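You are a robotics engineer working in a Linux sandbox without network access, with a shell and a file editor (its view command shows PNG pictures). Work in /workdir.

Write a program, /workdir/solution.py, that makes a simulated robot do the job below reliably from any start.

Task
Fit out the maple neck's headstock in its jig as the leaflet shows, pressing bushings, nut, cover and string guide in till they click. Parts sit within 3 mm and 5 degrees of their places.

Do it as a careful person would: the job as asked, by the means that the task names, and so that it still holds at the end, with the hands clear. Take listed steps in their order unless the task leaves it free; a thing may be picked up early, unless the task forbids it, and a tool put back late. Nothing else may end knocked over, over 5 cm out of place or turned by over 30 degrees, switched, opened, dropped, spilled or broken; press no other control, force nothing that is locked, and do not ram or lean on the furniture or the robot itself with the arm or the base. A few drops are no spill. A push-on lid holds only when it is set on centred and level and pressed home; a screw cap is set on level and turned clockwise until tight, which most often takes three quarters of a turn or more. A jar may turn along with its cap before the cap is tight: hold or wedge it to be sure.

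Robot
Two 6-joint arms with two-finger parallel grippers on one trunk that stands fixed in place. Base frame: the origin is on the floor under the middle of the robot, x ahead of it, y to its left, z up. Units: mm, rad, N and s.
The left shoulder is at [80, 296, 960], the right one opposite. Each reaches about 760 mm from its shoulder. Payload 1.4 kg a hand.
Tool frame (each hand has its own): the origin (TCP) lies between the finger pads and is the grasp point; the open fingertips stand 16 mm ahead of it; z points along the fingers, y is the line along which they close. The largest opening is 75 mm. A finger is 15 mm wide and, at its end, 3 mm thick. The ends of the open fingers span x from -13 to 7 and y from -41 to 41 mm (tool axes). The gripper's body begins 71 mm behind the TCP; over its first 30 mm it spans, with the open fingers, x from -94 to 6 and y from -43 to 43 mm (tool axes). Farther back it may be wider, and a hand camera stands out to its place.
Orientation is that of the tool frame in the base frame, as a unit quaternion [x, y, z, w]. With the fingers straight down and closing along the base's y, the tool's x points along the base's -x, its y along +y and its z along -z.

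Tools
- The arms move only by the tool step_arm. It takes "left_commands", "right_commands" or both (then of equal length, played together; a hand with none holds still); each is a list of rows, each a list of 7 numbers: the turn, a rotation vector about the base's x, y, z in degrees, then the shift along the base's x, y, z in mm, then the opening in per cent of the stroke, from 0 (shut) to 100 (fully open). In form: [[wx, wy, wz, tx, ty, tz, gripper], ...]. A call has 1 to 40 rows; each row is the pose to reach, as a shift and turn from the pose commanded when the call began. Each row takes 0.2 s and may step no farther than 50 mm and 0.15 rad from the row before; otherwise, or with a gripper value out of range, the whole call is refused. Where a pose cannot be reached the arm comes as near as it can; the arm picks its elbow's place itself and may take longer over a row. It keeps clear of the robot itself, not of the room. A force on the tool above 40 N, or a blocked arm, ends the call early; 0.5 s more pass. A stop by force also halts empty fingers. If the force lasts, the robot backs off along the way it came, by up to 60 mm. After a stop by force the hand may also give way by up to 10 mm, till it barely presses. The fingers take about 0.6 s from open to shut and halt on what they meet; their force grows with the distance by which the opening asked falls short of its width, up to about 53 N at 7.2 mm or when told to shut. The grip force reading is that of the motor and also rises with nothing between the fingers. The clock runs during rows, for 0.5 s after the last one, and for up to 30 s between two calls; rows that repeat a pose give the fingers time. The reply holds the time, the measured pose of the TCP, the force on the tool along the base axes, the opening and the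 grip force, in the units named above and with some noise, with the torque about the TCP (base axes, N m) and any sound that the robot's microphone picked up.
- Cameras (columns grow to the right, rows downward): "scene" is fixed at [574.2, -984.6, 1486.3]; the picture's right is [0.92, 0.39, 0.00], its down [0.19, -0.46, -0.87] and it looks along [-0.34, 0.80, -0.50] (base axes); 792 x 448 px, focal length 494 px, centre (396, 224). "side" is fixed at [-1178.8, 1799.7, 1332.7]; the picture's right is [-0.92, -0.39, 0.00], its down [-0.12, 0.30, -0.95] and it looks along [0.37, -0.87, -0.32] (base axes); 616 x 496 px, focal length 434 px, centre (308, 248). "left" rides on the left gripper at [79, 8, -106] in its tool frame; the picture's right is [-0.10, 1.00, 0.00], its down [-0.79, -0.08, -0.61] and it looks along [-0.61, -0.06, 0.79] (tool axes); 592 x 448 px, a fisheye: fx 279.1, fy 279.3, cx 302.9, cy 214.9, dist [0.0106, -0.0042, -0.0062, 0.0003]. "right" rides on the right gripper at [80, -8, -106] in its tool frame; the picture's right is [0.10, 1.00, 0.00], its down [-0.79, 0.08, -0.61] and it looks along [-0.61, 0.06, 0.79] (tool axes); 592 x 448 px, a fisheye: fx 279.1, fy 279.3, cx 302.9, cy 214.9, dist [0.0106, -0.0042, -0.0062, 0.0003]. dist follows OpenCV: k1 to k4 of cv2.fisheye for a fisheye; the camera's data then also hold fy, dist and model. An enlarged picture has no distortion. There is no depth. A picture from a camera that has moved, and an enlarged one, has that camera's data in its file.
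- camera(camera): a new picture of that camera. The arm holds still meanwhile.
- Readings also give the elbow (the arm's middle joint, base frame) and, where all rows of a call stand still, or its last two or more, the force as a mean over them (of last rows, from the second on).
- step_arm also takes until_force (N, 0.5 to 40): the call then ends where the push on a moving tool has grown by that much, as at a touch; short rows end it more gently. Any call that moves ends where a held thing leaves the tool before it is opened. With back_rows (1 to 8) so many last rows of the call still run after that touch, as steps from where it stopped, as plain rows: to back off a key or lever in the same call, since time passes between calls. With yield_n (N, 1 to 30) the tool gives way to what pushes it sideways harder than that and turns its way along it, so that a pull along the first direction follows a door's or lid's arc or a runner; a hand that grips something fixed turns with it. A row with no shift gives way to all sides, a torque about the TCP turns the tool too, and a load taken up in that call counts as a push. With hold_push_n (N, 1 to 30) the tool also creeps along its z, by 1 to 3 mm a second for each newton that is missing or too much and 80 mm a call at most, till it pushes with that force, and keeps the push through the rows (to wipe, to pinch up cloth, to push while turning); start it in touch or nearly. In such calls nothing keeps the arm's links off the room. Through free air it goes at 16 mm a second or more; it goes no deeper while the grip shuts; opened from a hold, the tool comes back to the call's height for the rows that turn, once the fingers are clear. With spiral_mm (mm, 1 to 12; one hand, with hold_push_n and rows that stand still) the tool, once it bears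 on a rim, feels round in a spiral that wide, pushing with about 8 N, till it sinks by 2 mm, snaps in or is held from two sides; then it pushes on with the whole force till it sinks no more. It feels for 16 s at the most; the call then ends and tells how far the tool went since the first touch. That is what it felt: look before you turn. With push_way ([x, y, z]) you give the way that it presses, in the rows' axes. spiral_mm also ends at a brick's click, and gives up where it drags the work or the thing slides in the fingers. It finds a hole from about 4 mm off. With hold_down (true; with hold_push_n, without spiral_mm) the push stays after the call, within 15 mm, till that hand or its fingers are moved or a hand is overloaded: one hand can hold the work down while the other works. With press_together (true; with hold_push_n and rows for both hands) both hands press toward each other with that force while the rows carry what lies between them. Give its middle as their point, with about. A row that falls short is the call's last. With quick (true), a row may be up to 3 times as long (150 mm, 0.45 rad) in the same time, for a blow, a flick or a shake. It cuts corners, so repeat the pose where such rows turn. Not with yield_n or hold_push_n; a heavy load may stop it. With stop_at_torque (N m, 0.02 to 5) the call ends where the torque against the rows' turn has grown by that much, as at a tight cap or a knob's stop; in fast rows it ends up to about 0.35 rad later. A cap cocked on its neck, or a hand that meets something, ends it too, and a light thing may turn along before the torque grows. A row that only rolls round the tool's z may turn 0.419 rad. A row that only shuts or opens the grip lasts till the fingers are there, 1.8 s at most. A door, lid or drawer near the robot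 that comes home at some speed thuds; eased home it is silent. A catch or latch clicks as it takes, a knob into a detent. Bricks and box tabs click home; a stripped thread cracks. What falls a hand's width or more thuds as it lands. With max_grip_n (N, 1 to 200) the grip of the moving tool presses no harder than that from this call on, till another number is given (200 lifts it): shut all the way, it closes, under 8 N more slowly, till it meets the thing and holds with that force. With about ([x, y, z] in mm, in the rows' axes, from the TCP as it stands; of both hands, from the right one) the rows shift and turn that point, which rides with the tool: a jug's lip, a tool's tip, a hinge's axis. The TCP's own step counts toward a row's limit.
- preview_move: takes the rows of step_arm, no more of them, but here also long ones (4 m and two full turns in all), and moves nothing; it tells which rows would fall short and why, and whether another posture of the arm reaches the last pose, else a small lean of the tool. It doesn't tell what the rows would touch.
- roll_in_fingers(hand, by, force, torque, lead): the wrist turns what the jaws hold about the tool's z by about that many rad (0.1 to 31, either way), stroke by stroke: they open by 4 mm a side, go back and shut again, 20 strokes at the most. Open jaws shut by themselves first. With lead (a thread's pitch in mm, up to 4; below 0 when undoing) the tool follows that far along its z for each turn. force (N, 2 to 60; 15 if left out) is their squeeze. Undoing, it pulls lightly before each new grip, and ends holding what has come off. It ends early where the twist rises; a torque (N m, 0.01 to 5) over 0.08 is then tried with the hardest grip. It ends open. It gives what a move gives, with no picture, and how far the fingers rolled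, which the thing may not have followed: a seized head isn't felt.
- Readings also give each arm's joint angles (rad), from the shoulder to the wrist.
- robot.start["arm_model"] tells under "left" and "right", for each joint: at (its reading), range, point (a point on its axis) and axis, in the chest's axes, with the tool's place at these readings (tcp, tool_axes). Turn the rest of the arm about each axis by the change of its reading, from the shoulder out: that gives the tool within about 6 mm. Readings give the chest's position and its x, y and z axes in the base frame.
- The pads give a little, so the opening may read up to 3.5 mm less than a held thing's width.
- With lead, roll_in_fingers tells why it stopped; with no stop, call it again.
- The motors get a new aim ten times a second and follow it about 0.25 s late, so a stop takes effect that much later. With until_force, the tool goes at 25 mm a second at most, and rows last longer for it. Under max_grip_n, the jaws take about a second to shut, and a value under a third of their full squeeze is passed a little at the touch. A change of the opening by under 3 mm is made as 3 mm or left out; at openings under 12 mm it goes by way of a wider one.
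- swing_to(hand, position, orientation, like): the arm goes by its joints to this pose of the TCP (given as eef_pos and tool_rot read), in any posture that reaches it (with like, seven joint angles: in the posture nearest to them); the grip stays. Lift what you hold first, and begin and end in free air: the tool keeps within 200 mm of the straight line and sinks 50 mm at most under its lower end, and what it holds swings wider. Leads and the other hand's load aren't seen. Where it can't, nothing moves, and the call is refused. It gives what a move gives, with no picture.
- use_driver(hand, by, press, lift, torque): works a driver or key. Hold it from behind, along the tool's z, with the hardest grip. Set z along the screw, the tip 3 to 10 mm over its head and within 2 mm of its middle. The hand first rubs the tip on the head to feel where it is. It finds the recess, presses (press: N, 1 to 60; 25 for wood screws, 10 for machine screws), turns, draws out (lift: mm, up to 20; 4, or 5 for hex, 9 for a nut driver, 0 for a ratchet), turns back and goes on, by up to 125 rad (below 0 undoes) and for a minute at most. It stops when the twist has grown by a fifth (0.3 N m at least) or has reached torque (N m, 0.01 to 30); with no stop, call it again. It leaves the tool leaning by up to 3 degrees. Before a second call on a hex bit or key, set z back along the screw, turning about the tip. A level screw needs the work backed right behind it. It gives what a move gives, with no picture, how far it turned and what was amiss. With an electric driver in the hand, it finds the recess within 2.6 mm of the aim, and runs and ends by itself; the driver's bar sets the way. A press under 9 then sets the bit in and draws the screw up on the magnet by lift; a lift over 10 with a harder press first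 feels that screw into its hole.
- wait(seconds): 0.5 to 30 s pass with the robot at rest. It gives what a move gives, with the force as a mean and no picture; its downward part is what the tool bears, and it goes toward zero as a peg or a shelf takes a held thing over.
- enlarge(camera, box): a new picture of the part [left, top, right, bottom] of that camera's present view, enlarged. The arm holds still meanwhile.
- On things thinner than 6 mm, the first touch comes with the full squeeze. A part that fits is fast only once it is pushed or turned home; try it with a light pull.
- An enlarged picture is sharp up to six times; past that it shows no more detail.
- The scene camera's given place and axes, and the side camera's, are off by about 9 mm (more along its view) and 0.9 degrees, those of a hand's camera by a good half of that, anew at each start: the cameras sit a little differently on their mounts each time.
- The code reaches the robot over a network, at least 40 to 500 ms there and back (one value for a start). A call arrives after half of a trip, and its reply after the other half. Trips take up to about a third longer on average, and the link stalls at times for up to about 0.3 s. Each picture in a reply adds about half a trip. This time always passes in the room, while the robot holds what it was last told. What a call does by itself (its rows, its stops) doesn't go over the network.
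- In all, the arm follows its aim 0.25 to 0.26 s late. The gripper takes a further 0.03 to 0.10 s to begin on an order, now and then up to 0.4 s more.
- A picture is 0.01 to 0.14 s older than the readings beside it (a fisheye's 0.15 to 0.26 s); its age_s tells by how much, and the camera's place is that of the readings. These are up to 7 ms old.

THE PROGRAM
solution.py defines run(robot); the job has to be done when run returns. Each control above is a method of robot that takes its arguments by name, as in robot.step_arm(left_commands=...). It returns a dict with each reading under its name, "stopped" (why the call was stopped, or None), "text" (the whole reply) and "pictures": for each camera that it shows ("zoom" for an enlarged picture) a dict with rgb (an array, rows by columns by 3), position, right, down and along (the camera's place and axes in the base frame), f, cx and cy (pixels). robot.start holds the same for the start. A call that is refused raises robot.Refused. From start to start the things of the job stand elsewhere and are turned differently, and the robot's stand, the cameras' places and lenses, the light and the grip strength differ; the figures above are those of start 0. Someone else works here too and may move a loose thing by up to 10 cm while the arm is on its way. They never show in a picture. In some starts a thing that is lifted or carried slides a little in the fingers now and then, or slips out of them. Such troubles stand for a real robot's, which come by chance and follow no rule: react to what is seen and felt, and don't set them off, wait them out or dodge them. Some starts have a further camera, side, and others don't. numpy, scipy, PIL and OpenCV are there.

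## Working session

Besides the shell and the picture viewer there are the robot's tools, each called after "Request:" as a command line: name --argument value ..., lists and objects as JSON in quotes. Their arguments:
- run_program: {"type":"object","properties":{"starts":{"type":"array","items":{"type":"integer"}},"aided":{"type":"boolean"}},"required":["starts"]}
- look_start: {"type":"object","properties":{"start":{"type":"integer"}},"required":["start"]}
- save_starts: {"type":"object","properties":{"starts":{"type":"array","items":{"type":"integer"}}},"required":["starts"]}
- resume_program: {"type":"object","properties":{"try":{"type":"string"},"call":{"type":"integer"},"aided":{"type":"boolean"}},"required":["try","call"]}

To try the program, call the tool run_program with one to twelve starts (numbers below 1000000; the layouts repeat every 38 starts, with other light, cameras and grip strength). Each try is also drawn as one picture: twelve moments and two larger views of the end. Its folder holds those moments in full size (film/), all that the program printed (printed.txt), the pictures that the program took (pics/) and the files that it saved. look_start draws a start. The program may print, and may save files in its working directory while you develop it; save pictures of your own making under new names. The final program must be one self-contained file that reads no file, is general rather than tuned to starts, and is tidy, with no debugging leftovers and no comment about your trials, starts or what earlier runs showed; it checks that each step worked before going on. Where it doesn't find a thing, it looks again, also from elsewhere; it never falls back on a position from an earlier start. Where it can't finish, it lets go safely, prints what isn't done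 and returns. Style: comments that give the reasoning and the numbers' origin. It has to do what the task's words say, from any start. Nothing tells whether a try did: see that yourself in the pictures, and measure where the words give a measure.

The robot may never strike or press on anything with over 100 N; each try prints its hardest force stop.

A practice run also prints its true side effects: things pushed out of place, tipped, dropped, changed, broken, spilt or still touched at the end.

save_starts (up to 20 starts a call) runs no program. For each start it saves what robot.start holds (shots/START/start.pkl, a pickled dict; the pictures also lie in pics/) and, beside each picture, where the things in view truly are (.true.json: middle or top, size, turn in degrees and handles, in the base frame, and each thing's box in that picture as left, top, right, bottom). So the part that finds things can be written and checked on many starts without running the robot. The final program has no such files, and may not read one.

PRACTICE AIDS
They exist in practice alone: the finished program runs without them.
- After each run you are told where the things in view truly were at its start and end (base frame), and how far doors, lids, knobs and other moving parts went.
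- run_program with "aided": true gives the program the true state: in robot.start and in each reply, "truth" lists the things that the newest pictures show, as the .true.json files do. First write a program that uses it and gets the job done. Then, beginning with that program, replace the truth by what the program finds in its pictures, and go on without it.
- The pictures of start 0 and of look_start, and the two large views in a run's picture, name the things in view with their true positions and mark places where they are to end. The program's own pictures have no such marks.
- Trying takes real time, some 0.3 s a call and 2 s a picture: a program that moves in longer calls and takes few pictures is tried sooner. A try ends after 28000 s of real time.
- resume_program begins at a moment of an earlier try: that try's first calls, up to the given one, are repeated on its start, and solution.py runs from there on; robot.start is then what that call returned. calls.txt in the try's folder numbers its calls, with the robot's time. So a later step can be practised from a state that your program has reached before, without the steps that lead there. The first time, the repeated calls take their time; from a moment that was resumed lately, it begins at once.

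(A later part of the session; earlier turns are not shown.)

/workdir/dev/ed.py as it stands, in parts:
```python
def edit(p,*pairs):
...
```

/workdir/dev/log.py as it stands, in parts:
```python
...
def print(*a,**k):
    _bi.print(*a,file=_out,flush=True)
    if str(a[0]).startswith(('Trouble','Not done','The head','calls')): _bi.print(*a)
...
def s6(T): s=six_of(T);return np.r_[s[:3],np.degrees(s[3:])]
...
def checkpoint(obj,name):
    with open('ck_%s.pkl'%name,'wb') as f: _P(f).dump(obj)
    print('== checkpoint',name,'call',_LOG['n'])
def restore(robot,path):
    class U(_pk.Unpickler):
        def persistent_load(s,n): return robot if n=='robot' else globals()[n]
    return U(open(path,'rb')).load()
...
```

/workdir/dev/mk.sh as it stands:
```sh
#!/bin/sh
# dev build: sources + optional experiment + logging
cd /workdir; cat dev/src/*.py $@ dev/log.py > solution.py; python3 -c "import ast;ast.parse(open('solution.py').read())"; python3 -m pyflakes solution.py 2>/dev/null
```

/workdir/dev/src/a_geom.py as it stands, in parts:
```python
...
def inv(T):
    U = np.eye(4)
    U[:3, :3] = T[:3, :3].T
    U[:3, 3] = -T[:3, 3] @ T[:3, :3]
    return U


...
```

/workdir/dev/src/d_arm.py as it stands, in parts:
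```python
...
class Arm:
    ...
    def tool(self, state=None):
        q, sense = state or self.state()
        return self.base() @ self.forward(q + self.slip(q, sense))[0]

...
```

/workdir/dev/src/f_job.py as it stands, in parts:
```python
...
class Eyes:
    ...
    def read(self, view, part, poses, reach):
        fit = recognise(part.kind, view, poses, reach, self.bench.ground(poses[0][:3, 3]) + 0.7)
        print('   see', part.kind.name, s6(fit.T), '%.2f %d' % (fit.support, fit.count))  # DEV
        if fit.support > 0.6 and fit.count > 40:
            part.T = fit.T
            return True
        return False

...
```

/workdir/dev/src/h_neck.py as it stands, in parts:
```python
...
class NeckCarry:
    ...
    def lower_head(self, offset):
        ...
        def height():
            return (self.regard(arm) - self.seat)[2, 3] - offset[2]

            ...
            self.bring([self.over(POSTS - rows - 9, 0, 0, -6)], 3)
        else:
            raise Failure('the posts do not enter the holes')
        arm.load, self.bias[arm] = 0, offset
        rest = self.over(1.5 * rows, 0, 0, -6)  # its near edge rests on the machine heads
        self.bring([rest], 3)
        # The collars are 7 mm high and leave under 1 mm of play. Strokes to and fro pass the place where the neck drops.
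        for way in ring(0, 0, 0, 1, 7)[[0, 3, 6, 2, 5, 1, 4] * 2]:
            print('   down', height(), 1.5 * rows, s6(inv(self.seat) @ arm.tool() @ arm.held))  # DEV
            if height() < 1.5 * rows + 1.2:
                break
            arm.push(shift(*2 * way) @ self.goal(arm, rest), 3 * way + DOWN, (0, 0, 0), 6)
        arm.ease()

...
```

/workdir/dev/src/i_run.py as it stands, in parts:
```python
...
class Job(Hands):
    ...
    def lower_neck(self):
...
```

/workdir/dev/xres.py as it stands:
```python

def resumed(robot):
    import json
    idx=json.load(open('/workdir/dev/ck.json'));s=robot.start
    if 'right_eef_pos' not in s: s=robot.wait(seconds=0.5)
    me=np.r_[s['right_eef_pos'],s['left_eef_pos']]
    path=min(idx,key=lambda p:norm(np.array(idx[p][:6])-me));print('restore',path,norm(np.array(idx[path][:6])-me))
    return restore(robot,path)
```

```bash
cd /workdir && cat dev/src/g_hands.py; cat dev/index.py dev/stat.py dev/lib.py dev/ed.py
```

```text
# --------------------------------------------------------------------------- handling

class Hands(Eyes):
    """Picks parts up, puts them down and fits them."""

    def pick(self, arm, part, grasp):
        """Take a part. False if it lies otherwise than was thought, so that the grip must be chosen anew."""
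        kind, thought = part.kind, part.T
        arm.opening = kind.opening
        self.go(arm, raised(part.T @ grasp, kind.top - kind.tips + 25))
        if not self.examine(arm, part, turned(part.T, part.T[:3, 3], [0] if kind.round else (0, -8, 8)), 10):
            raise Failure(f'the {kind.name} is no longer where it was')
        moved = gap(thought, part.T)
        if norm(moved[:3]) > 5 or norm(moved[3:]) > 0.1:
            return False
        goal, point = part.T @ grasp, carry(inv(grasp), (0, 0, kind.height))
        arm.move(raised(goal, kind.top - kind.tips + 3), 12)
        arm.land(goal, point, (1.4, (kind.height - kind.tips) / 4))
        miss = carry(inv(arm.tool()) @ goal, point) - point
        arm.grip(0)
        arm.held, part.T = shift(miss[0], 0, miss[2]) @ inv(grasp), None  # closing has centred it between the fingers
        print('   grip', miss, arm.width)  # DEV
        self.check_hold(arm, kind)
        arm.move(raised(arm.tool(), 14), 4)
        return True

    @staticmethod
    def check_hold(arm, kind):
        if not -3.5 < arm.width - kind.width < 1.0:  # the pads give
            raise Failure(f'the {kind.name} is not in the fingers')

    def carry_to(self, arm, kind, goal):
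        self.go(arm, goal @ inv(arm.held), max(18, (arm.tool()[:3, :3] @ arm.held[:3, 3]) @ DOWN))
        self.check_hold(arm, kind)

    def regard(self, arm, kind):
        """See how the part sits in the fingers. Gives the view, with that part masked."""
        view = self.bench.mask(arm.look(around(carry(arm.tool() @ arm.held, (0, 0, 0)), 48)))
        T, pinched = view.tool @ arm.held, shift(z=kind.height)
        roll = 0.001 if kind.round else 0.05

        def fit_from(start, spread):
            fit = Fit(kind.shape, [view], start, spread, 2.5, frame=start @ pinched)
            return Fit(kind.shape, [view], fit.T, spread, 1.0, frame=fit.T @ pinched)

        # One picture can't tell a shift along the fingers from one across them. The height of the
        # grip is known well, unless the part has slid down since.
        fit = fit_from(T, (2, 2, 0.15, 0.06, 0.06, roll))
        print('   held', s6(inv(T @ pinched) @ fit.T @ pinched), '%.2f %d' % (fit.support, fit.count))  # DEV
        if fit.support < 0.7 or norm((fit.T @ pinched - T @ pinched)[:3, 3]) > 2.5:
            slid = [fit_from(raised(T, -drop), (0.6, 0.6, 3, 0.12, 0.12, 2 * roll)) for drop in (0, 3, 6, 9)]
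            fit = max([fit] + slid, key=lambda other: other.support - 0.08 * (other is fit))
            print('   SLID', s6(inv(T @ pinched) @ fit.T @ pinched), '%.2f %d' % (fit.support, fit.count))  # DEV
        if fit.support > 0.5:
            arm.held = inv(view.tool) @ fit.T
        return view

    def let_go(self, arm, part):
        """Open the fingers round a part that stands, and back off upward."""
        kind = part.kind
        arm.ease()
        part.T = arm.tool() @ arm.held
        arm.grip(kind.opening)
        arm.held = None
        arm.move(raised(arm.tool(), kind.top - kind.tips + 25), 8)

    def set_down(self, arm, part, goal):
        kind = part.kind
        self.carry_to(arm, kind, raised(goal, 15))
        self.regard(arm, kind)
        arm.push(raised(goal, 3) @ inv(arm.held), (0, 0, 0), arm.held[:3, 3])
        arm.push(goal @ inv(arm.held), 2 * DOWN, arm.held[:3, 3], 3)
        self.let_go(arm, part)
        part.T = shift(*part.T[:2, 3] - goal[:2, 3]) @ goal

    def aim(self, arm, kind, base, seat):
        """From one picture: the held part's place in the fingers, its seat, and where it must enter."""
        view = self.regard(arm, kind)
        view.cover(kind.shape, view.tool @ arm.held)
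        fit = Fit(base.shape, [view], base.T, (1.5, 1.5, 0.6, 0.004, 0.004, 0.005), 3.0)
        print('   base', s6(inv(base.T) @ fit.T), '%.2f %d' % (fit.support, fit.count))  # DEV
        seen = fit.T if fit.support > 0.5 else base.T
        goal = seen @ seat
        if kind is not BUSHINGS:
            return goal, goal
        head = min(self.bench.all_of(HEADS), key=lambda head: norm((head.T - goal)[:3, 3]))
        view.uncover()
        self.bench.mask(view, head).cover(kind.shape, view.tool @ arm.held)
        post = seen @ inv(base.T) @ head.T
        fit = Fit(POST, [view], post, (0.7, 0.7, 0.1, 0.002, 0.002, 0.001), 1.5, seen[2, 3] + HEADSTOCK + 0.5)
        print('   post', s6(inv(post) @ fit.T)[:3], '%.2f %d' % (fit.support, fit.count))  # DEV
        tip = carry(fit.T if fit.support > 0.6 and fit.count > 30 else post, (0, 0, HEADS.top))
        return goal, shift(*(tip - goal[:3, 3])[:2]) @ goal

    @staticmethod
    def height_over(arm, goal):
        return (inv(goal) @ arm.tool() @ arm.held)[2, 3]

    @staticmethod
    def enter(arm, kind, goal, foot):
        """Bring a peg into its hole as one does by feel: tipped, so that `foot`, a point of its edge, is lowest.

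        That point dips into the hole from some mm off and is slid against the hole's wall, which
        lines the peg up. Then the peg is set upright and sinks. A bushing goes onto its post the
        same way, with the edge of its bore. The forces (N) are just enough to move the parts,
        which slide easily, past the joints' friction.
        """
        point, way = carry(arm.held, foot), goal[:3, :3] @ kind.ways(foot)[1]

        def tool(inside, depth, tip):
            return goal @ kind.tipped(foot, inside, depth, tip) @ inv(arm.held)

        def tell(name):  # DEV
            T = inv(goal) @ arm.tool() @ arm.held  # DEV
            print('   %-6s' % name, carry(T, foot) - foot - (0, 0, kind.over), s6(T)[3:])  # DEV

        arm.land(tool(kind.inside, -2, kind.tip), point, (kind.inside / 2, 1.5))
        tell('land')  # DEV
        gap_left = (carry(arm.tool(), point) - carry(tool(0, 1, 0), point))[2]
        arm.push(raised(arm.tool(), -gap_left), 1.2 * DOWN, point, 3)
        tell('touch')  # DEV
        arm.push(tool(0, 2, kind.tip), 2 * DOWN + 1.6 * way, point)
        tell('slide')  # DEV
        arm.push(tool(0, 3, 0), 3 * DOWN + 1.1 * way, point, 5)
        tell('right')  # DEV
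        arm.push(tool(0, 5, 0), 4 * DOWN, point, 3)
        tell('sink')  # DEV

    def thread(self, arm, goal):
        """Bring a bushing down its post and into the hole, pushing the post to the hole's middle if need be."""
        point, entry = arm.held[:3, 3], BUSHINGS.entry
        arm.push(raised(goal, entry - 2) @ inv(arm.held), 2.5 * DOWN, point, 5)
        for way in ring(0, 0, 0, 1, 5)[[0, 2, 4, 1, 3]]:
            print('   thread', s6(inv(goal) @ arm.tool() @ arm.held))  # DEV
            if self.height_over(arm, goal) < entry - 2.5:
                break
            arm.push(raised(goal, entry - 3) @ inv(arm.held), 3 * DOWN + 2 * way, point, 3)
        arm.push(goal @ inv(arm.held), 5 * DOWN, point, 3)
        print('   thread', s6(inv(goal) @ arm.tool() @ arm.held))  # DEV
        return self.height_over(arm, goal) < entry - 2

    def insert(self, arm, part, base, seat):
        """Put the held part into its seat, which is given in the base's frame, and let go of it."""
        kind = part.kind
        costs = entry_costs(self.bench, arm, part, base.T @ seat, inv(arm.held)[None])[:, 0]
        feet = [kind.feet[k] for k in np.argsort(costs) if costs[k] <= costs.min() + 1]
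        bias = 0.0
        for foot in itertools.islice(itertools.cycle(feet), 12):
            self.carry_to(arm, kind, raised(base.T @ seat, kind.over + 13))
            goal, start = self.aim(arm, kind, base, seat)
            self.enter(arm, kind, start @ shift(bias), foot)
            self.check_hold(arm, kind)
            aside, _, height = (inv(goal) @ arm.tool() @ arm.held)[:3, 3]
            if kind.over - height < kind.sunk:
                # It rests on the rim, which tells its height in the fingers. The arm gives by 1 mm under this push.
                arm.held = arm.held @ shift(z=0.7 * np.clip(kind.over - height - 1, -2, 2))
            elif kind is NUTS and abs(aside) > 1.3:  # its slot is open at both ends
                bias = np.clip(bias - aside / 2, -3, 3)
            elif kind is not BUSHINGS or self.thread(arm, goal):
                return self.let_go(arm, part)
            arm.move(raised(goal, kind.over + 6) @ inv(arm.held), 4)
        raise Failure(f'the {kind.name} does not go in')

    def press(self, arm, part, base, seat):
        """With the fingertips, press a part that stands in its hole, harder and harder till it clicks."""
        kind, (end, back, front) = part.kind, FINGER[0][:3]
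        top = raised(seat, kind.top + 2)  # it stands out by about 2 mm
        tools = raised(top, -kind.tips) @ kind.grasps
        # The wrist is the softest joint, so the fingers stand as upright as the reach allows.
        cost = awkwardness(self.bench, arm, part, tools, top[2, 3]) + kind.barred + (TILTS[:, None] / 25) ** 2
        cost += 0.3 * norm(gap(arm.tool(), tools)[..., 3:])
        tool = tools[np.unravel_index(cost.argmin(), cost.shape)]
        point = np.array([(back + front) / 2 - np.clip(tool[2, 0] / 0.15, -1, 1) * 4.5, 0, end])  # their lower end
        arm.opening = kind.opening
        self.go(arm, raised(tool, 26))
        view = self.lined_up(arm, base, (inv(base.T) @ seat)[:3, 3], 48)
        if kind is NUTS and self.read(view, part, [raised(seat, 2)], 8) and abs((part.T - seat)[0, 3]) > 2.2:
            raise Failure('the nut stands out at one side')
        goal = inv(view.error) @ shift(*top[:3, 3] - carry(tool, point)) @ tool
        arm.grip(kind.opening if kind.press else 0)
        arm.land(raised(goal, 4), point, (1.0, 1.8))
        arm.grip(kind.press)
        arm.push(raised(arm.tool(), goal[2, 3] - arm.tool()[2, 3]), 2 * DOWN, point, 3)
        touch, way = arm.tool(), DOWN + 0.1 * unit((top[:3, 3] - arm.pivots[0]) * (1, 1, 0))  # slanting eases the joints
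        # Push fits take up to 30 N. Far out, the joints trail so much from 20 N on that the robot
        # takes the arm for blocked. Its stop comes a moment late, so the push rises at full speed.
        for force in (9, 14, 19, 25, 30):
            off = carry(arm.tool(), point) - carry(goal, point)
            if arm.clicked or norm(off[:2]) > 7 or -off[2] > 6 + force / 4:  # farther, the tips have slid off
                break
            with contextlib.suppress(Stopped):
                arm.push(raised(arm.tool(), -1.5), force * way, point, 1)
            print('   press', force, carry(arm.tool(), point) - carry(goal, point), arm.clicked, 'tilt %.0f' % lean_of(tool @ spin(y=180)))  # DEV
        arm.push(touch, DOWN, point, 3)
        arm.move(raised(goal, 28), 8)
        arm.grip(kind.opening)

    def lined_up(self, arm, base, point, size):
        """A view of a point of the base, its pose corrected by how the base itself shows in it."""
        view = self.bench.mask(arm.look(around(carry(base.T, point), size)))
        fit = Fit(base.shape, [view], base.T, (2, 2, 0.5, 0.003, 0.003, 0.005), 3.0)
        if fit.support < 0.6:
            fit = max(fit, locate(base.shape, view, base.T, carry(base.T, point), 12, 0), key=lambda other: other.support)
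        print('   line', s6(inv(base.T) @ fit.T), '%.2f %d' % (fit.support, fit.count))  # DEV
        view.error = base.T @ inv(fit.T) if fit.support > 0.5 else np.eye(4)
        view.T, view.tool = view.error @ view.T, view.error @ view.tool
        return view

    def views_of(self, base, point):
        """Two views from different sides, which together tell heights."""
        views = []
        for yaw in (-35, 35):
            self.go(self.right, vantage(self.right, carry(base.T, point), 80, 10, yaw))
            views.append(self.lined_up(self.right, base, point, 80))
        return views

    def is_seated(self, views, part, seat, within=2.0):
        """Whether the views show the part `within` so many mm and 4 degrees of its seat. If so, it gets that pose."""
        kind = part.kind
        for view in views:
            view.uncover()
            self.bench.mask(view, part)
        spread = (0.7, 0.7, 0.3 * len(views) ** 2, 0.015, 0.015, 0.001 if kind.round else 0.03)
        fit = Fit(kind.shape, views, seat, spread, 1.5, seat[2, 3] + kind.entry + 0.7)
        off = six_of(inv(seat) @ fit.T)
        print('   seated', kind.name, s6(inv(seat) @ fit.T), '%.2f %d' % (fit.support, fit.count))  # DEV
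        if fit.support > 0.55 and norm(off[:2]) < 2 and abs(off[2]) < within and norm(off[3:]) < 0.07:
            part.T = seat @ shift(*off[:2])
            return True
        return False

    def make_fast(self, arm, part, base, seat):
        """Press a part that stands in its seat home, if it is of that kind, and check that it is there."""
        kind, point = part.kind, (inv(base.T) @ seat)[:3, 3]
        for _ in range(5):
            if kind.press is not None and not arm.clicked:
                with contextlib.suppress(Stopped):
                    self.press(arm, part, base, seat)
        part.T = seat
        seen = self.is_seated([self.lined_up(arm, base, point, 48)], part, seat)
        if not (seen if kind.press is None else arm.clicked):
            if not self.is_seated(self.views_of(base, point), part, seat, 2.0 if kind.press is None else 0.6):
                raise Failure(f'the {kind.name} is not home')

    def install(self, kind, base, seat):
        """Fit one part of the kind, whatever befalls it on the way."""
        bench, goal, mishap = self.bench, base.T @ seat, f'no {kind.name} is to be found'
        for _ in range(12):
            loose = [part for part in bench.all_of(kind) if part.seat is None and part.T is not None]
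            if not loose:
                break
            there = [part for part in loose if norm((part.T - goal)[:3, 3]) < 25]  # one in the way comes first
            costs = seat_costs(bench, self.right, there[0] if there else Thing(kind.shape, kind=kind), goal)
            moves = {part: next_move(bench, self.arms, part, goal, costs) for part in there or loose}
            part = min(moves, key=lambda part: moves[part][0])
            cost, arm, grasp, end, last = moves[part]
            print('move', kind.name, s6(part.T), 'cost %.2f' % cost, arm.side, s6(end), last, 'tilt %.0f' % lean_of(grasp @ spin(y=180)))  # DEV
            if np.isinf(cost):
                raise Failure(f'the {kind.name} lies where the hands cannot take it')
            arm.clicked = False
            try:
                if not self.pick(arm, part, grasp):
                    continue
                if not last:
                    self.set_down(arm, part, end)
                    continue
                self.insert(arm, part, base, inv(base.T) @ end)
                self.make_fast(arm, part, base, end)
            except Failure as failure:
                mishap = str(failure)
                print('MISHAP', mishap)  # DEV
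                if not arm.clicked:
                    self.recover(arm, part, goal)
                    continue
                arm.grip(kind.opening)  # what has clicked is fast: pulling at it would lift the neck
                arm.held, part.T = None, end
            part.seat = inv(base.T) @ end
            return
        raise Failure(mishap)

    def recover(self, arm, part, seat):
        """After a mishap: put down what the hand still holds, raise it, and look for the part."""
        kind, place = part.kind, arm.tool()[:3, 3]
        if arm.held is not None and arm.width > 1:
            arm.move(raised(arm.tool(), 25), 5)
            goals = np.array([shift(*spot) @ spin(z=yaw) for spot in self.bench.free_spots() for yaw in YAWS])
            cost = awkwardness(self.bench, arm, part, goals @ inv(arm.held), BENCH) + norm(goals[:, :3, 3] - place) / 500
            return self.set_down(arm, part, goals[cost.argmin()])
        arm.held, part.T = None, None
        arm.move(raised(arm.tool(), 30), 8)
        arm.grip(kind.opening)
        if norm((place - seat[:3, 3])[:2]) < 60:  # it may well stand in its seat, lower than a loose one
            self.go(arm, vantage(arm, seat[:3, 3], 70))
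            self.examine(arm, part, [raised(seat, 0 if kind.press is None else 2)], 6)
        self.hunt(kind, place)
# index of checkpoints: robot time at the checkpoint's call -> file
import glob,re,pickle,json,sys,os
idx=json.load(open('/workdir/dev/ck.json')) if os.path.exists('/workdir/dev/ck.json') else {}
for d in sorted(sum([glob.glob('/workdir/runs/%s*'%a) for a in sys.argv[1:]],[])):
    L=pickle.load(open(d+'/log.pkl','rb'))
    for k,n in re.findall(r'== checkpoint (\w+) call (\d+)',open(d+'/dev.txt').read()):
        n=int(n);m=n
        while 'right_eef_pos' not in L['calls'][m-1][2]: m-=1
        r=L['calls'][m-1][2];idx['%s/ck_%s.pkl'%(d,k)]=list(r['right_eef_pos'])+list(r['left_eef_pos'])+list(L['start']['right_eef_pos'])
        print(os.path.basename(d),k,n,m,end='; ')
    print()
json.dump(idx,open('/workdir/dev/ck.json','w'))
import sys,glob,re
for d in sorted(sum([glob.glob('/workdir/runs/%s*'%a) for a in sys.argv[1:]],[])):
    try: L=open(d+'/dev.txt').read().split('\n')
    except FileNotFoundError: L=open(d+'/printed.txt').read().split('\n')
    out=[];cur=None;notes=[]
    for l in L:
        if l.startswith('move '):
            k=l.split()[1][0]+('' if 'True' in l else '>');cur=[k.replace('m','h').replace('t','c').replace('s','g'),0,''];out.append(cur)
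        elif l.startswith('neck grip right'): cur=['N',0,''];out.append(cur)
        elif l.startswith('   sink') or l.startswith('   miss'): cur[1]+=1
        elif l.startswith('   press') and 'True' in l: cur[2]+='@'+l.split()[1]
        elif 'SLID' in l: cur[2]+='s'
        elif 'MISHAP' in l:
            notes.append(l[7:90])
            if cur: cur[2]+='!'
        elif l.startswith(('Stopped','Trouble','Not done','Traceback','The headstock','calls ')): notes.append(l[:110])
    print(d.split('/')[-1],' '.join('%s%s%s'%(k,n or '',x) for k,n,x in out));print('      ',' | '.join(notes[-8:]))
import sys,glob,pickle,os,json,time
from PIL import Image,ImageDraw
for _f in sorted(glob.glob('/workdir/dev/src/*.py')): exec(compile(open(_f).read(),_f,'exec'))
np.set_printoptions(precision=2,suppress=True,linewidth=170)
def overlay(view,items,text='',floor=-1e9,out=None):
    a=np.array(view.lens['rgb']);a=np.where(view.clear[...,None]>0,a,(a*0.6+[0,0,70]).astype('u1'))
    im=Image.fromarray(a.astype('u1'));d=ImageDraw.Draw(im)
    for k,(sh,T) in enumerate(items):
        for u in view.edges(sh,T,floor)[2]: d.rectangle([u[0],u[1],u[0]+1,u[1]+1],fill=['red','lime','cyan','magenta'][k%4])
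    d.text((3,3),text,fill='red')
    return im
def sheet(ims,cols,out='v/a.png',scale=1):
    w=max(i.width for i in ims);h=max(i.height for i in ims);M=Image.new('RGB',(w*cols,h*((len(ims)+cols-1)//cols)))
    for k,i in enumerate(ims): M.paste(i,(k%cols*w,k//cols*h))
    if scale!=1: M=M.resize((int(M.width*scale),int(M.height*scale)),Image.LANCZOS)
    M.save(out)
def sfm_views():
    st,V,X=pickle.load(open('/workdir/dev/sfm3.pkl','rb'));Q,t,s=pickle.load(open('/workdir/dev/align.pkl','rb'))
    for v in V:
        T=np.eye(4);T[:3,3]=s*Q@v['P']+t;T[:3,:3]=Q@v['Rt'];v['T']=T
    return st,V
def camT(c):
    T=np.eye(4);T[:3,:3]=Rotation.from_matrix(np.array([c['right'],c['down'],c['along']]).T).as_matrix();T[:3,3]=c['position'];return T
def show6(T): s=six_of(T);return np.r_[s[:3],np.degrees(s[3:])]
from scipy.optimize import least_squares
from scipy.spatial import cKDTree
def measure(build,p0,views,fixed=(),reaches=(1.5,1,.6,.4,.3),floor=-1e9,quiet=False,sig=None):
    """build(p) -> list of (shape,T) or per-view list via callable; refines parameters"""
    names=[k for k in p0 if k not in fixed];x=np.array([p0[k] for k in names],float);x00=x.copy()
    P=lambda x:type('P',(),{**p0,**dict(zip(names,x))})
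    def contours(x):
        items=build(P(x));out=[]
        for i,v in enumerate(views):
            it=items(i) if callable(items) else items
            e=[(v.edges(sh,T,floor),T) for sh,T in it]
            out.append((np.vstack([a[2] for a,T in e]),np.vstack([a[3] for a,T in e]),np.vstack([a[1] for a,T in e]),np.concatenate([v.lens['f']/carry(inv(v.T)@T,a[0])[:,2] for a,T in e])))
        return out
    for rg in reaches:
        M=[]
        for v,(px,n,tone,sc) in zip(views,contours(x)):
            if len(px)<3: M.append(None);continue
            d,s=find_edges(v,px,n,tone,np.maximum(rg*sc,2));ok=s>0.06
            M.append((px[ok]+d[ok,None]*n[ok],px[ok],n[ok],sc[ok]))
        def res(x):
            r=[]
            for m,(px,n,tone,sc) in zip(M,contours(x)):
                if m is None or not len(m[0]): continue
                j=cKDTree(np.c_[px,n*8]).query(np.c_[m[1],m[2]*8])[1]
                nn=unit(n[j]+m[2]);r.append(((m[0]-px[j])*nn).sum(1)/m[3]*np.minimum(1,m[3]/5))
            return np.concatenate(r)
        r0=res(x);J=np.array([np.clip((res(x+0.05*e)-res(x-0.05*e))/0.1,-30,30) for e in np.eye(len(x))]).T;dx=np.zeros(len(x))
        for _ in range(10):
            w=1/(1+((r0+J@dx)/(rg/3))**2)**2;H=J.T@(J*w[:,None])+0.05*np.eye(len(x));dx=-np.linalg.solve(H,J.T@(r0*w)+0.05*(x-x00))
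        x=x+dx
    sd=np.sqrt(np.diag(np.linalg.inv(H)))*0.15
    if not quiet: print(len(r0),'pts med %.3f'%np.median(np.abs(r0+J@dx)),' '.join('%s=%.2f%s'%(k,v,'(%.1f)'%s if s>0.1 else '') for k,v,s in zip(names,x,sd)))
    return P(x)
def crop(view,items,P,mm,out=440,floor=-1e9,text=''):
    u=view.project(np.array(P,float));h=mm*view.lens['f']/norm(view.T[:3,3]-P)
    im=Image.fromarray(view.lens['rgb']).transform((out,out),Image.EXTENT,(u[0]-h+.5,u[1]-h+.5,u[0]+h+.5,u[1]+h+.5),Image.BICUBIC);d=ImageDraw.Draw(im)
    for k,(sh,T) in enumerate(items):
        for q in (view.edges(sh,T,floor)[2]-u+h)*out/2/h: d.rectangle([q[0]-.5,q[1]-.5,q[0]+.5,q[1]+.5],fill=['red','lime','cyan','magenta'][k%4])
    d.text((2,2),text,fill='red');return im
class Run:
    def __init__(s,n):
        s.dir=n if os.path.isdir(str(n)) else sorted(glob.glob('/workdir/runs/%03d_*'%int(n)))[0]
        s.log=pickle.load(open(s.dir+'/log.pkl','rb'))
        fs=[f for f in sorted(glob.glob(s.dir+'/pics/*.png'),key=lambda f:int(os.path.basename(f).split('_')[0])) if not os.path.basename(f).startswith('000_')]
        s.info={v['n']:v for v in s.log['views']};s.files={}
        k=max(0,len(fs)-len(s.log['views']))
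        for v in s.log['views']:
            if k<len(fs): s.files[v['n']]=fs[k];k+=1
    def view(s,n,hide=None):
        v=s.info[n];w=View(dict(v['lens'],rgb=np.array(Image.open(s.files[n]).convert('RGB'))),v['T']);w.tool=v['tool'];w.width=v['width'];w.n=n;w.side=v['side'];w.state=v['state']
        if hide is not None: hide_fingers(w,hide)
        return w
    def fits(s,lo=0,hi=1e9): return [f for f in s.log['notes'] if f['kind']=='fit' and lo<=f['views'][-1]<=hi]
    def show(s,lo,hi,cols=4,scale=.75,hide=1.5,out='v/a.png'):
        ims=[]
        for n in s.info:
            if lo<=n<=hi:
                fs=[f for f in s.fits(n,n) if f['shape']!='?']
                best={}
                for f in fs: best[f['shape'],tuple((f['T'][:2,3]/15).round())]=f
                ims.append(overlay(s.view(n,hide),[(globals()[f['shape']],f['T']) for f in best.values()],'%d '%n+' '.join('%s %.2f/%d'%(f['shape'],f['support'],f['count']) for f in best.values())))
        sheet(ims,cols,out,scale)
def load_ck(path):
    G=globals()
    class U(pickle.Unpickler):
        def persistent_load(s,n): return None if n=='robot' else G[n]
        def find_class(s,m,n):
            if m in('<run_path>','solution','__main__'):
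                o=G[n.split('.')[0]]
                for a in n.split('.')[1:]: o=getattr(o,a)
                return o
            return super().find_class(m,n)
    return U(open(path,'rb')).load()
def edit(p,*pairs):
    p='/workdir/dev/src/'+p if '/' not in p else p
    s=open(p).read()
    for a,b in pairs:
        if isinstance(a,tuple):
            i=s.index(a[0]);j=s.index(a[1],i) if a[1] else len(s);s=s[:i]+b+s[j:]
        else:
            assert s.count(a)==1,(p,a,s.count(a))
            s=s.replace(a,b)
    open(p,'w').write(s)
```

```bash
cd /workdir && cat > dev/x40.py <<'E'

def run(robot):
    job=resumed(robot)
    try:
        job.lower_neck()
        checkpoint(job,'3')
    except Failure as f: print('Trouble',f)
E
python3 - <<'E'
p='/workdir/dev/xres.py';s=open(p).read()
s=s.replace("    return restore(robot,path)","    job=restore(robot,path);job.right.partner,job.left.partner=job.left,job.right\n    return job")
open(p,'w').write(s)
E
sh dev/mk.sh dev/xres.py dev/x40.py; ls runs | tail -14
```

```text
042_start9
043_start3
044_start0
044_start12
044_start13
044_start14
044_start15
044_start16
044_start18
044_start19
044_start2
044_start3
044_start6
044_start9
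```

Request:
resume_program --try "044_start9" --call 187 --aided true

```text
start 9: the program ran to its end; ended at 440 s after 55 calls; force stops 0; side effects: none; picture: runs/045_start9/film.png
truly, at the start (base frame, mm): fretted maple neck middle [277.0, 29.0, 753.0], turned -88.0 degrees; gold machine head middle [418.0, -6.0, 760.0], turned -169.0 degrees; gold machine head middle [376.0, -95.0, 760.0], turned -123.0 degrees; gold machine head middle [293.0, -360.0, 760.0], turned 155.0 degrees; gold machine head middle [377.0, -235.0, 760.0], turned -93.0 degrees; gold machine head middle [411.0, -396.0, 760.0], turned -70.0 degrees; gold machine head middle [385.0, -335.0, 760.0], turned 15.0 degrees; gold bushing middle [383.0, 350.0, 757.0], turned -97.0 degrees; gold bushing middle [361.0, 309.0, 757.0], turned -91.0 degrees; gold bushing middle [375.0, 276.0, 757.0], turned -90.0 degrees; gold bushing middle [367.0, 234.0, 757.0], turned -86.0 degrees; gold bushing middle [367.0, 200.0, 757.0], turned -91.0 degrees; gold bushing middle [375.0, 165.0, 757.0], turned -90.0 degrees; truss rod cover middle [375.0, 115.0, 753.0], turned -90.0 degrees; silver string guide middle [375.0, 73.0, 753.0], turned -90.0 degrees; white string nut middle [375.0, 37.0, 757.0], turned -90.0 degrees
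truly, at the end (base frame, mm): fretted maple neck middle [475.0, 1.0, 784.0], turned -90.0 degrees; gold machine head middle [441.0, -253.0, 777.0], turned 90.0 degrees; gold machine head middle [509.0, -291.0, 777.0], turned -90.0 degrees; gold machine head middle [441.0, -291.0, 777.0], turned 90.0 degrees; gold machine head middle [509.0, -215.0, 777.0], turned -90.0 degrees; gold machine head middle [509.0, -253.0, 777.0], turned -90.0 degrees; gold machine head middle [441.0, -215.0, 777.0], turned 90.0 degrees; gold bushing middle [383.0, 350.0, 757.0], turned -97.0 degrees; gold bushing middle [361.0, 309.0, 757.0], turned -91.0 degrees; gold bushing middle [375.0, 276.0, 757.0], turned -90.0 degrees; gold bushing middle [367.0, 234.0, 757.0], turned -86.0 degrees; gold bushing middle [367.0, 200.0, 757.0], turned -91.0 degrees; gold bushing middle [375.0, 165.0, 757.0], turned -90.0 degrees; truss rod cover middle [375.0, 115.0, 753.0], turned -90.0 degrees; silver string guide middle [375.0, 73.0, 753.0], turned -90.0 degrees; white string nut middle [375.0, 37.0, 757.0], turned -90.0 degrees
calls 55 pics 21 real 56 s cpu 3 s
```

Request:
resume_program --try "044_start15" --call 191 --aided true

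```text
start 15: the program ran to its end; ended at 426 s after 55 calls; force stops 0; side effects: none; picture: runs/046_start15/film.png
truly, at the start (base frame, mm): fretted maple neck middle [322.0, -10.0, 753.0], turned -91.0 degrees; gold machine head middle [412.0, -43.0, 760.0], turned -155.0 degrees; gold machine head middle [418.0, -111.0, 760.0], turned -89.0 degrees; gold machine head middle [493.0, -387.0, 760.0], turned 58.0 degrees; gold machine head middle [453.0, -214.0, 760.0], turned -24.0 degrees; gold machine head middle [413.0, -323.0, 760.0], turned -88.0 degrees; gold machine head middle [347.0, -393.0, 760.0], turned -123.0 degrees; gold bushing middle [425.0, 350.0, 757.0], turned -90.0 degrees; gold bushing middle [425.0, 313.0, 757.0], turned -90.0 degrees; gold bushing middle [425.0, 276.0, 757.0], turned -104.0 degrees; gold bushing middle [425.0, 239.0, 757.0], turned -90.0 degrees; gold bushing middle [419.0, 196.0, 757.0], turned -96.0 degrees; gold bushing middle [433.0, 162.0, 757.0], turned -96.0 degrees; truss rod cover middle [425.0, 115.0, 753.0], turned -90.0 degrees; silver string guide middle [425.0, 73.0, 753.0], turned -90.0 degrees; white string nut middle [425.0, 37.0, 757.0], turned -90.0 degrees
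truly, at the end (base frame, mm): fretted maple neck middle [524.0, 1.0, 784.0], turned -90.0 degrees; gold machine head middle [491.0, -253.0, 777.0], turned 90.0 degrees; gold machine head middle [559.0, -291.0, 777.0], turned -90.0 degrees; gold machine head middle [491.0, -215.0, 777.0], turned 90.0 degrees; gold machine head middle [491.0, -291.0, 777.0], turned 90.0 degrees; gold machine head middle [559.0, -253.0, 777.0], turned -90.0 degrees; gold machine head middle [559.0, -215.0, 777.0], turned -90.0 degrees; gold bushing middle [425.0, 350.0, 757.0], turned -90.0 degrees; gold bushing middle [425.0, 313.0, 757.0], turned -90.0 degrees; gold bushing middle [425.0, 276.0, 757.0], turned -104.0 degrees; gold bushing middle [425.0, 239.0, 757.0], turned -90.0 degrees; gold bushing middle [419.0, 196.0, 757.0], turned -96.0 degrees; gold bushing middle [433.0, 162.0, 757.0], turned -96.0 degrees; truss rod cover middle [425.0, 115.0, 753.0], turned -90.0 degrees; silver string guide middle [425.0, 73.0, 753.0], turned -90.0 degrees; white string nut middle [425.0, 37.0, 757.0], turned -90.0 degrees
calls 55 pics 22 real 58 s cpu 3 s
```

```bash
cd /workdir && cat runs/045_start9/dev.txt | cut -c1-150 | grep -v '^   neck\|^post' ; cat runs/046_start15/dev.txt | cut -c1-150 | grep -v '^   neck\|^post'
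```

```text
restore /workdir/runs/044_start9/ck_2.pkl 0.6244997998398726
neck grip right roll 0 y 134 tilt 0 room 0.43
neck grip left roll 0 y 481 tilt 0 room 0.70
   line [ 0.23  0.17 -0.17  0.02  0.07 -0.08] 0.95 185
   land 1 [-0.57 -0.2   0.44] [0. 0. 0.]
   land 2 [ 0.72 -0.27  0.91] [1.34 0.14 0.74]
      at [-186.23   28.2   -29.01    0.26    0.16    2.54] elbow 2.07
      at [-186.8    28.69  -30.96    0.29    0.15    2.55] elbow 2.54
      at [-183.31   28.71   56.85    0.58   -0.9     2.83] elbow 1.97
      at [-182.57   29.17   56.85    0.39   -0.98    2.81] elbow 2.41
      at [  3.13 -10.71  52.4   -2.19  -0.27   0.32] elbow 1.11
      at [  2.85 -10.94  53.47  -4.12  -7.95  -0.3 ] elbow 1.67
   heel [  8.91 -12.4    8.98]
      at [  2.88 -11.14  52.43  -5.11  -1.06   0.33] elbow 1.56
   heel down [  0.06 -13.6    1.23]
      at [  1.3  -11.45  53.92  -5.07  -1.2    0.35] elbow 1.10
      at [ 1.76 -0.16 37.72 -3.35 -0.93  0.26] elbow 1.10
   miss 32.0 [-1.45  0.12 -4.38] [0.3  3.15 1.33]
      at [-1.08  0.15 32.59 -2.87 -1.06  0.08] elbow 1.13
   miss 32.0 [ 1.38 -0.15  0.75] [-0.63  3.25 -0.5 ]
      at [-1.23 -1.07 30.78 -2.7  -0.45 -0.01] elbow 1.12
   miss 32.0 [1.52 1.07 2.56] [-0.01  3.16 -0.28]
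      at [-0.07 -0.24 31.16 -2.7  -0.76  0.12] elbow 1.12
   miss 32.0 [0.37 0.23 2.17] [0.53 3.64 0.31]
      at [-1.69  0.04 16.21 -1.42 -0.35 -0.03] elbow 1.16
      at [-0.91 -0.25  7.04 -0.24 -0.65 -0.04] elbow 1.22
   down 5.704917173063336 0.0 [-0.91 -0.25  7.04 -0.24 -0.65 -0.04]
      at [-0.91 -0.26  7.05 -0.24 -0.65 -0.04] elbow 1.22
      at [ 2.56  0.37 -0.11  0.45 -0.07  0.12] elbow 1.20
   down -1.4405021400099258 0.0 [ 2.56  0.37 -0.11  0.45 -0.07  0.12]
      at [ 2.56  0.37 -0.12  0.45 -0.05  0.12] elbow 1.20
neck [ 0.87 -0.09  0.67  0.32  0.1   0.21] [ 0.86 -0.09  0.67  0.29  0.1   0.2 ] 1.00 1.00 140
== checkpoint 3 call 55
calls 55 pics 21 real 56 s cpu 3 s
restore /workdir/runs/044_start15/ck_2.pkl 0.5477225575051454
neck grip right roll 0 y 134 tilt 15 room 0.34
neck grip left roll 0 y 481 tilt 0 room 0.53
   line [ 0.6   0.05  0.37  0.23 -0.04 -0.05] 0.99 165
   land 2 [-0.59 -0.68 -0.51] [-0.03  0.51  1.09]
   land 1 [ 0.4  -0.23  1.01] [0. 0. 0.]
      at [-206.98  -10.11  -29.46    0.21   -0.25   -1.04] elbow 2.19
      at [-206.29  -10.68  -30.37    0.2     0.37   -0.97] elbow 2.24
      at [-206.44  -10.7    58.      0.15   -0.46   -1.06] elbow 2.07
      at [-205.72  -11.15   58.39    0.02   -0.4    -1.06] elbow 2.13
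      at [ 3.06 -9.15 53.39 -2.22 -1.05  0.52] elbow 0.80
      at [ 4.63 -9.52 55.53 -3.89 -8.17 -0.03] elbow 1.37
   heel [  8.   -10.95  13.02]
      at [  2.87 -11.11  51.65  -5.01  -0.89   0.4 ] elbow 1.20
   heel down [ -0.68 -13.51   1.6 ]
      at [  3.58 -10.7   53.16  -5.06  -2.12   0.42] elbow 0.77
      at [ 0.03 -0.18 36.   -3.26 -1.11  0.06] elbow 0.80
   miss 32.0 [ 0.54 -0.17 -2.13] [0.56 2.82 1.87]
      at [-0.02 -0.99 20.79 -1.68 -0.95 -0.02] elbow 0.87
      at [-0.77 -1.3   6.76 -0.43 -0.57 -0.13] elbow 0.92
   down 4.893254090158621 0.0 [-0.77 -1.3   6.76 -0.43 -0.57 -0.13]
      at [-0.77 -1.3   6.77 -0.44 -0.57 -0.12] elbow 0.92
      at [ 3.04 -0.56  5.9  -0.29 -0.79  0.19] elbow 0.90
   down 4.03844150824375 0.0 [ 3.04 -0.56  5.9  -0.29 -0.79  0.19]
      at [ 3.04 -0.56  5.9  -0.29 -0.81  0.2 ] elbow 0.90
      at [-2.01  0.27  5.52 -0.33 -0.65  0.04] elbow 0.95
   down 3.6490319838885625 0.0 [-2.01  0.27  5.52 -0.33 -0.65  0.04]
      at [-2.01  0.27  5.52 -0.33 -0.65  0.04] elbow 0.95
      at [ 1.37 -1.93  0.26 -0.03 -0.53 -0.01] elbow 0.93
   down -1.6036820508695655 0.0 [ 1.37 -1.93  0.26 -0.03 -0.53 -0.01]
      at [ 1.38 -1.93  0.29 -0.04 -0.53 -0.  ] elbow 0.93
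neck [ 0.27 -0.62  0.6   0.16 -0.17 -0.02] [ 0.26 -0.62  0.6   0.15 -0.13 -0.02] 0.99 0.99 142
== checkpoint 3 call 55
calls 55 pics 22 real 58 s cpu 3 s
```

```bash
cd /workdir && python3 - <<'E'
exec(open('/workdir/dev/ed.py').read())
edit('h_neck.py',("print('   down', height(), 1.5 * rows, s6(inv(self.seat) @ arm.tool() @ arm.held))","print('   down', 1.5 * rows)"))
E
sh dev/mk.sh
```

```text
(no output)
```

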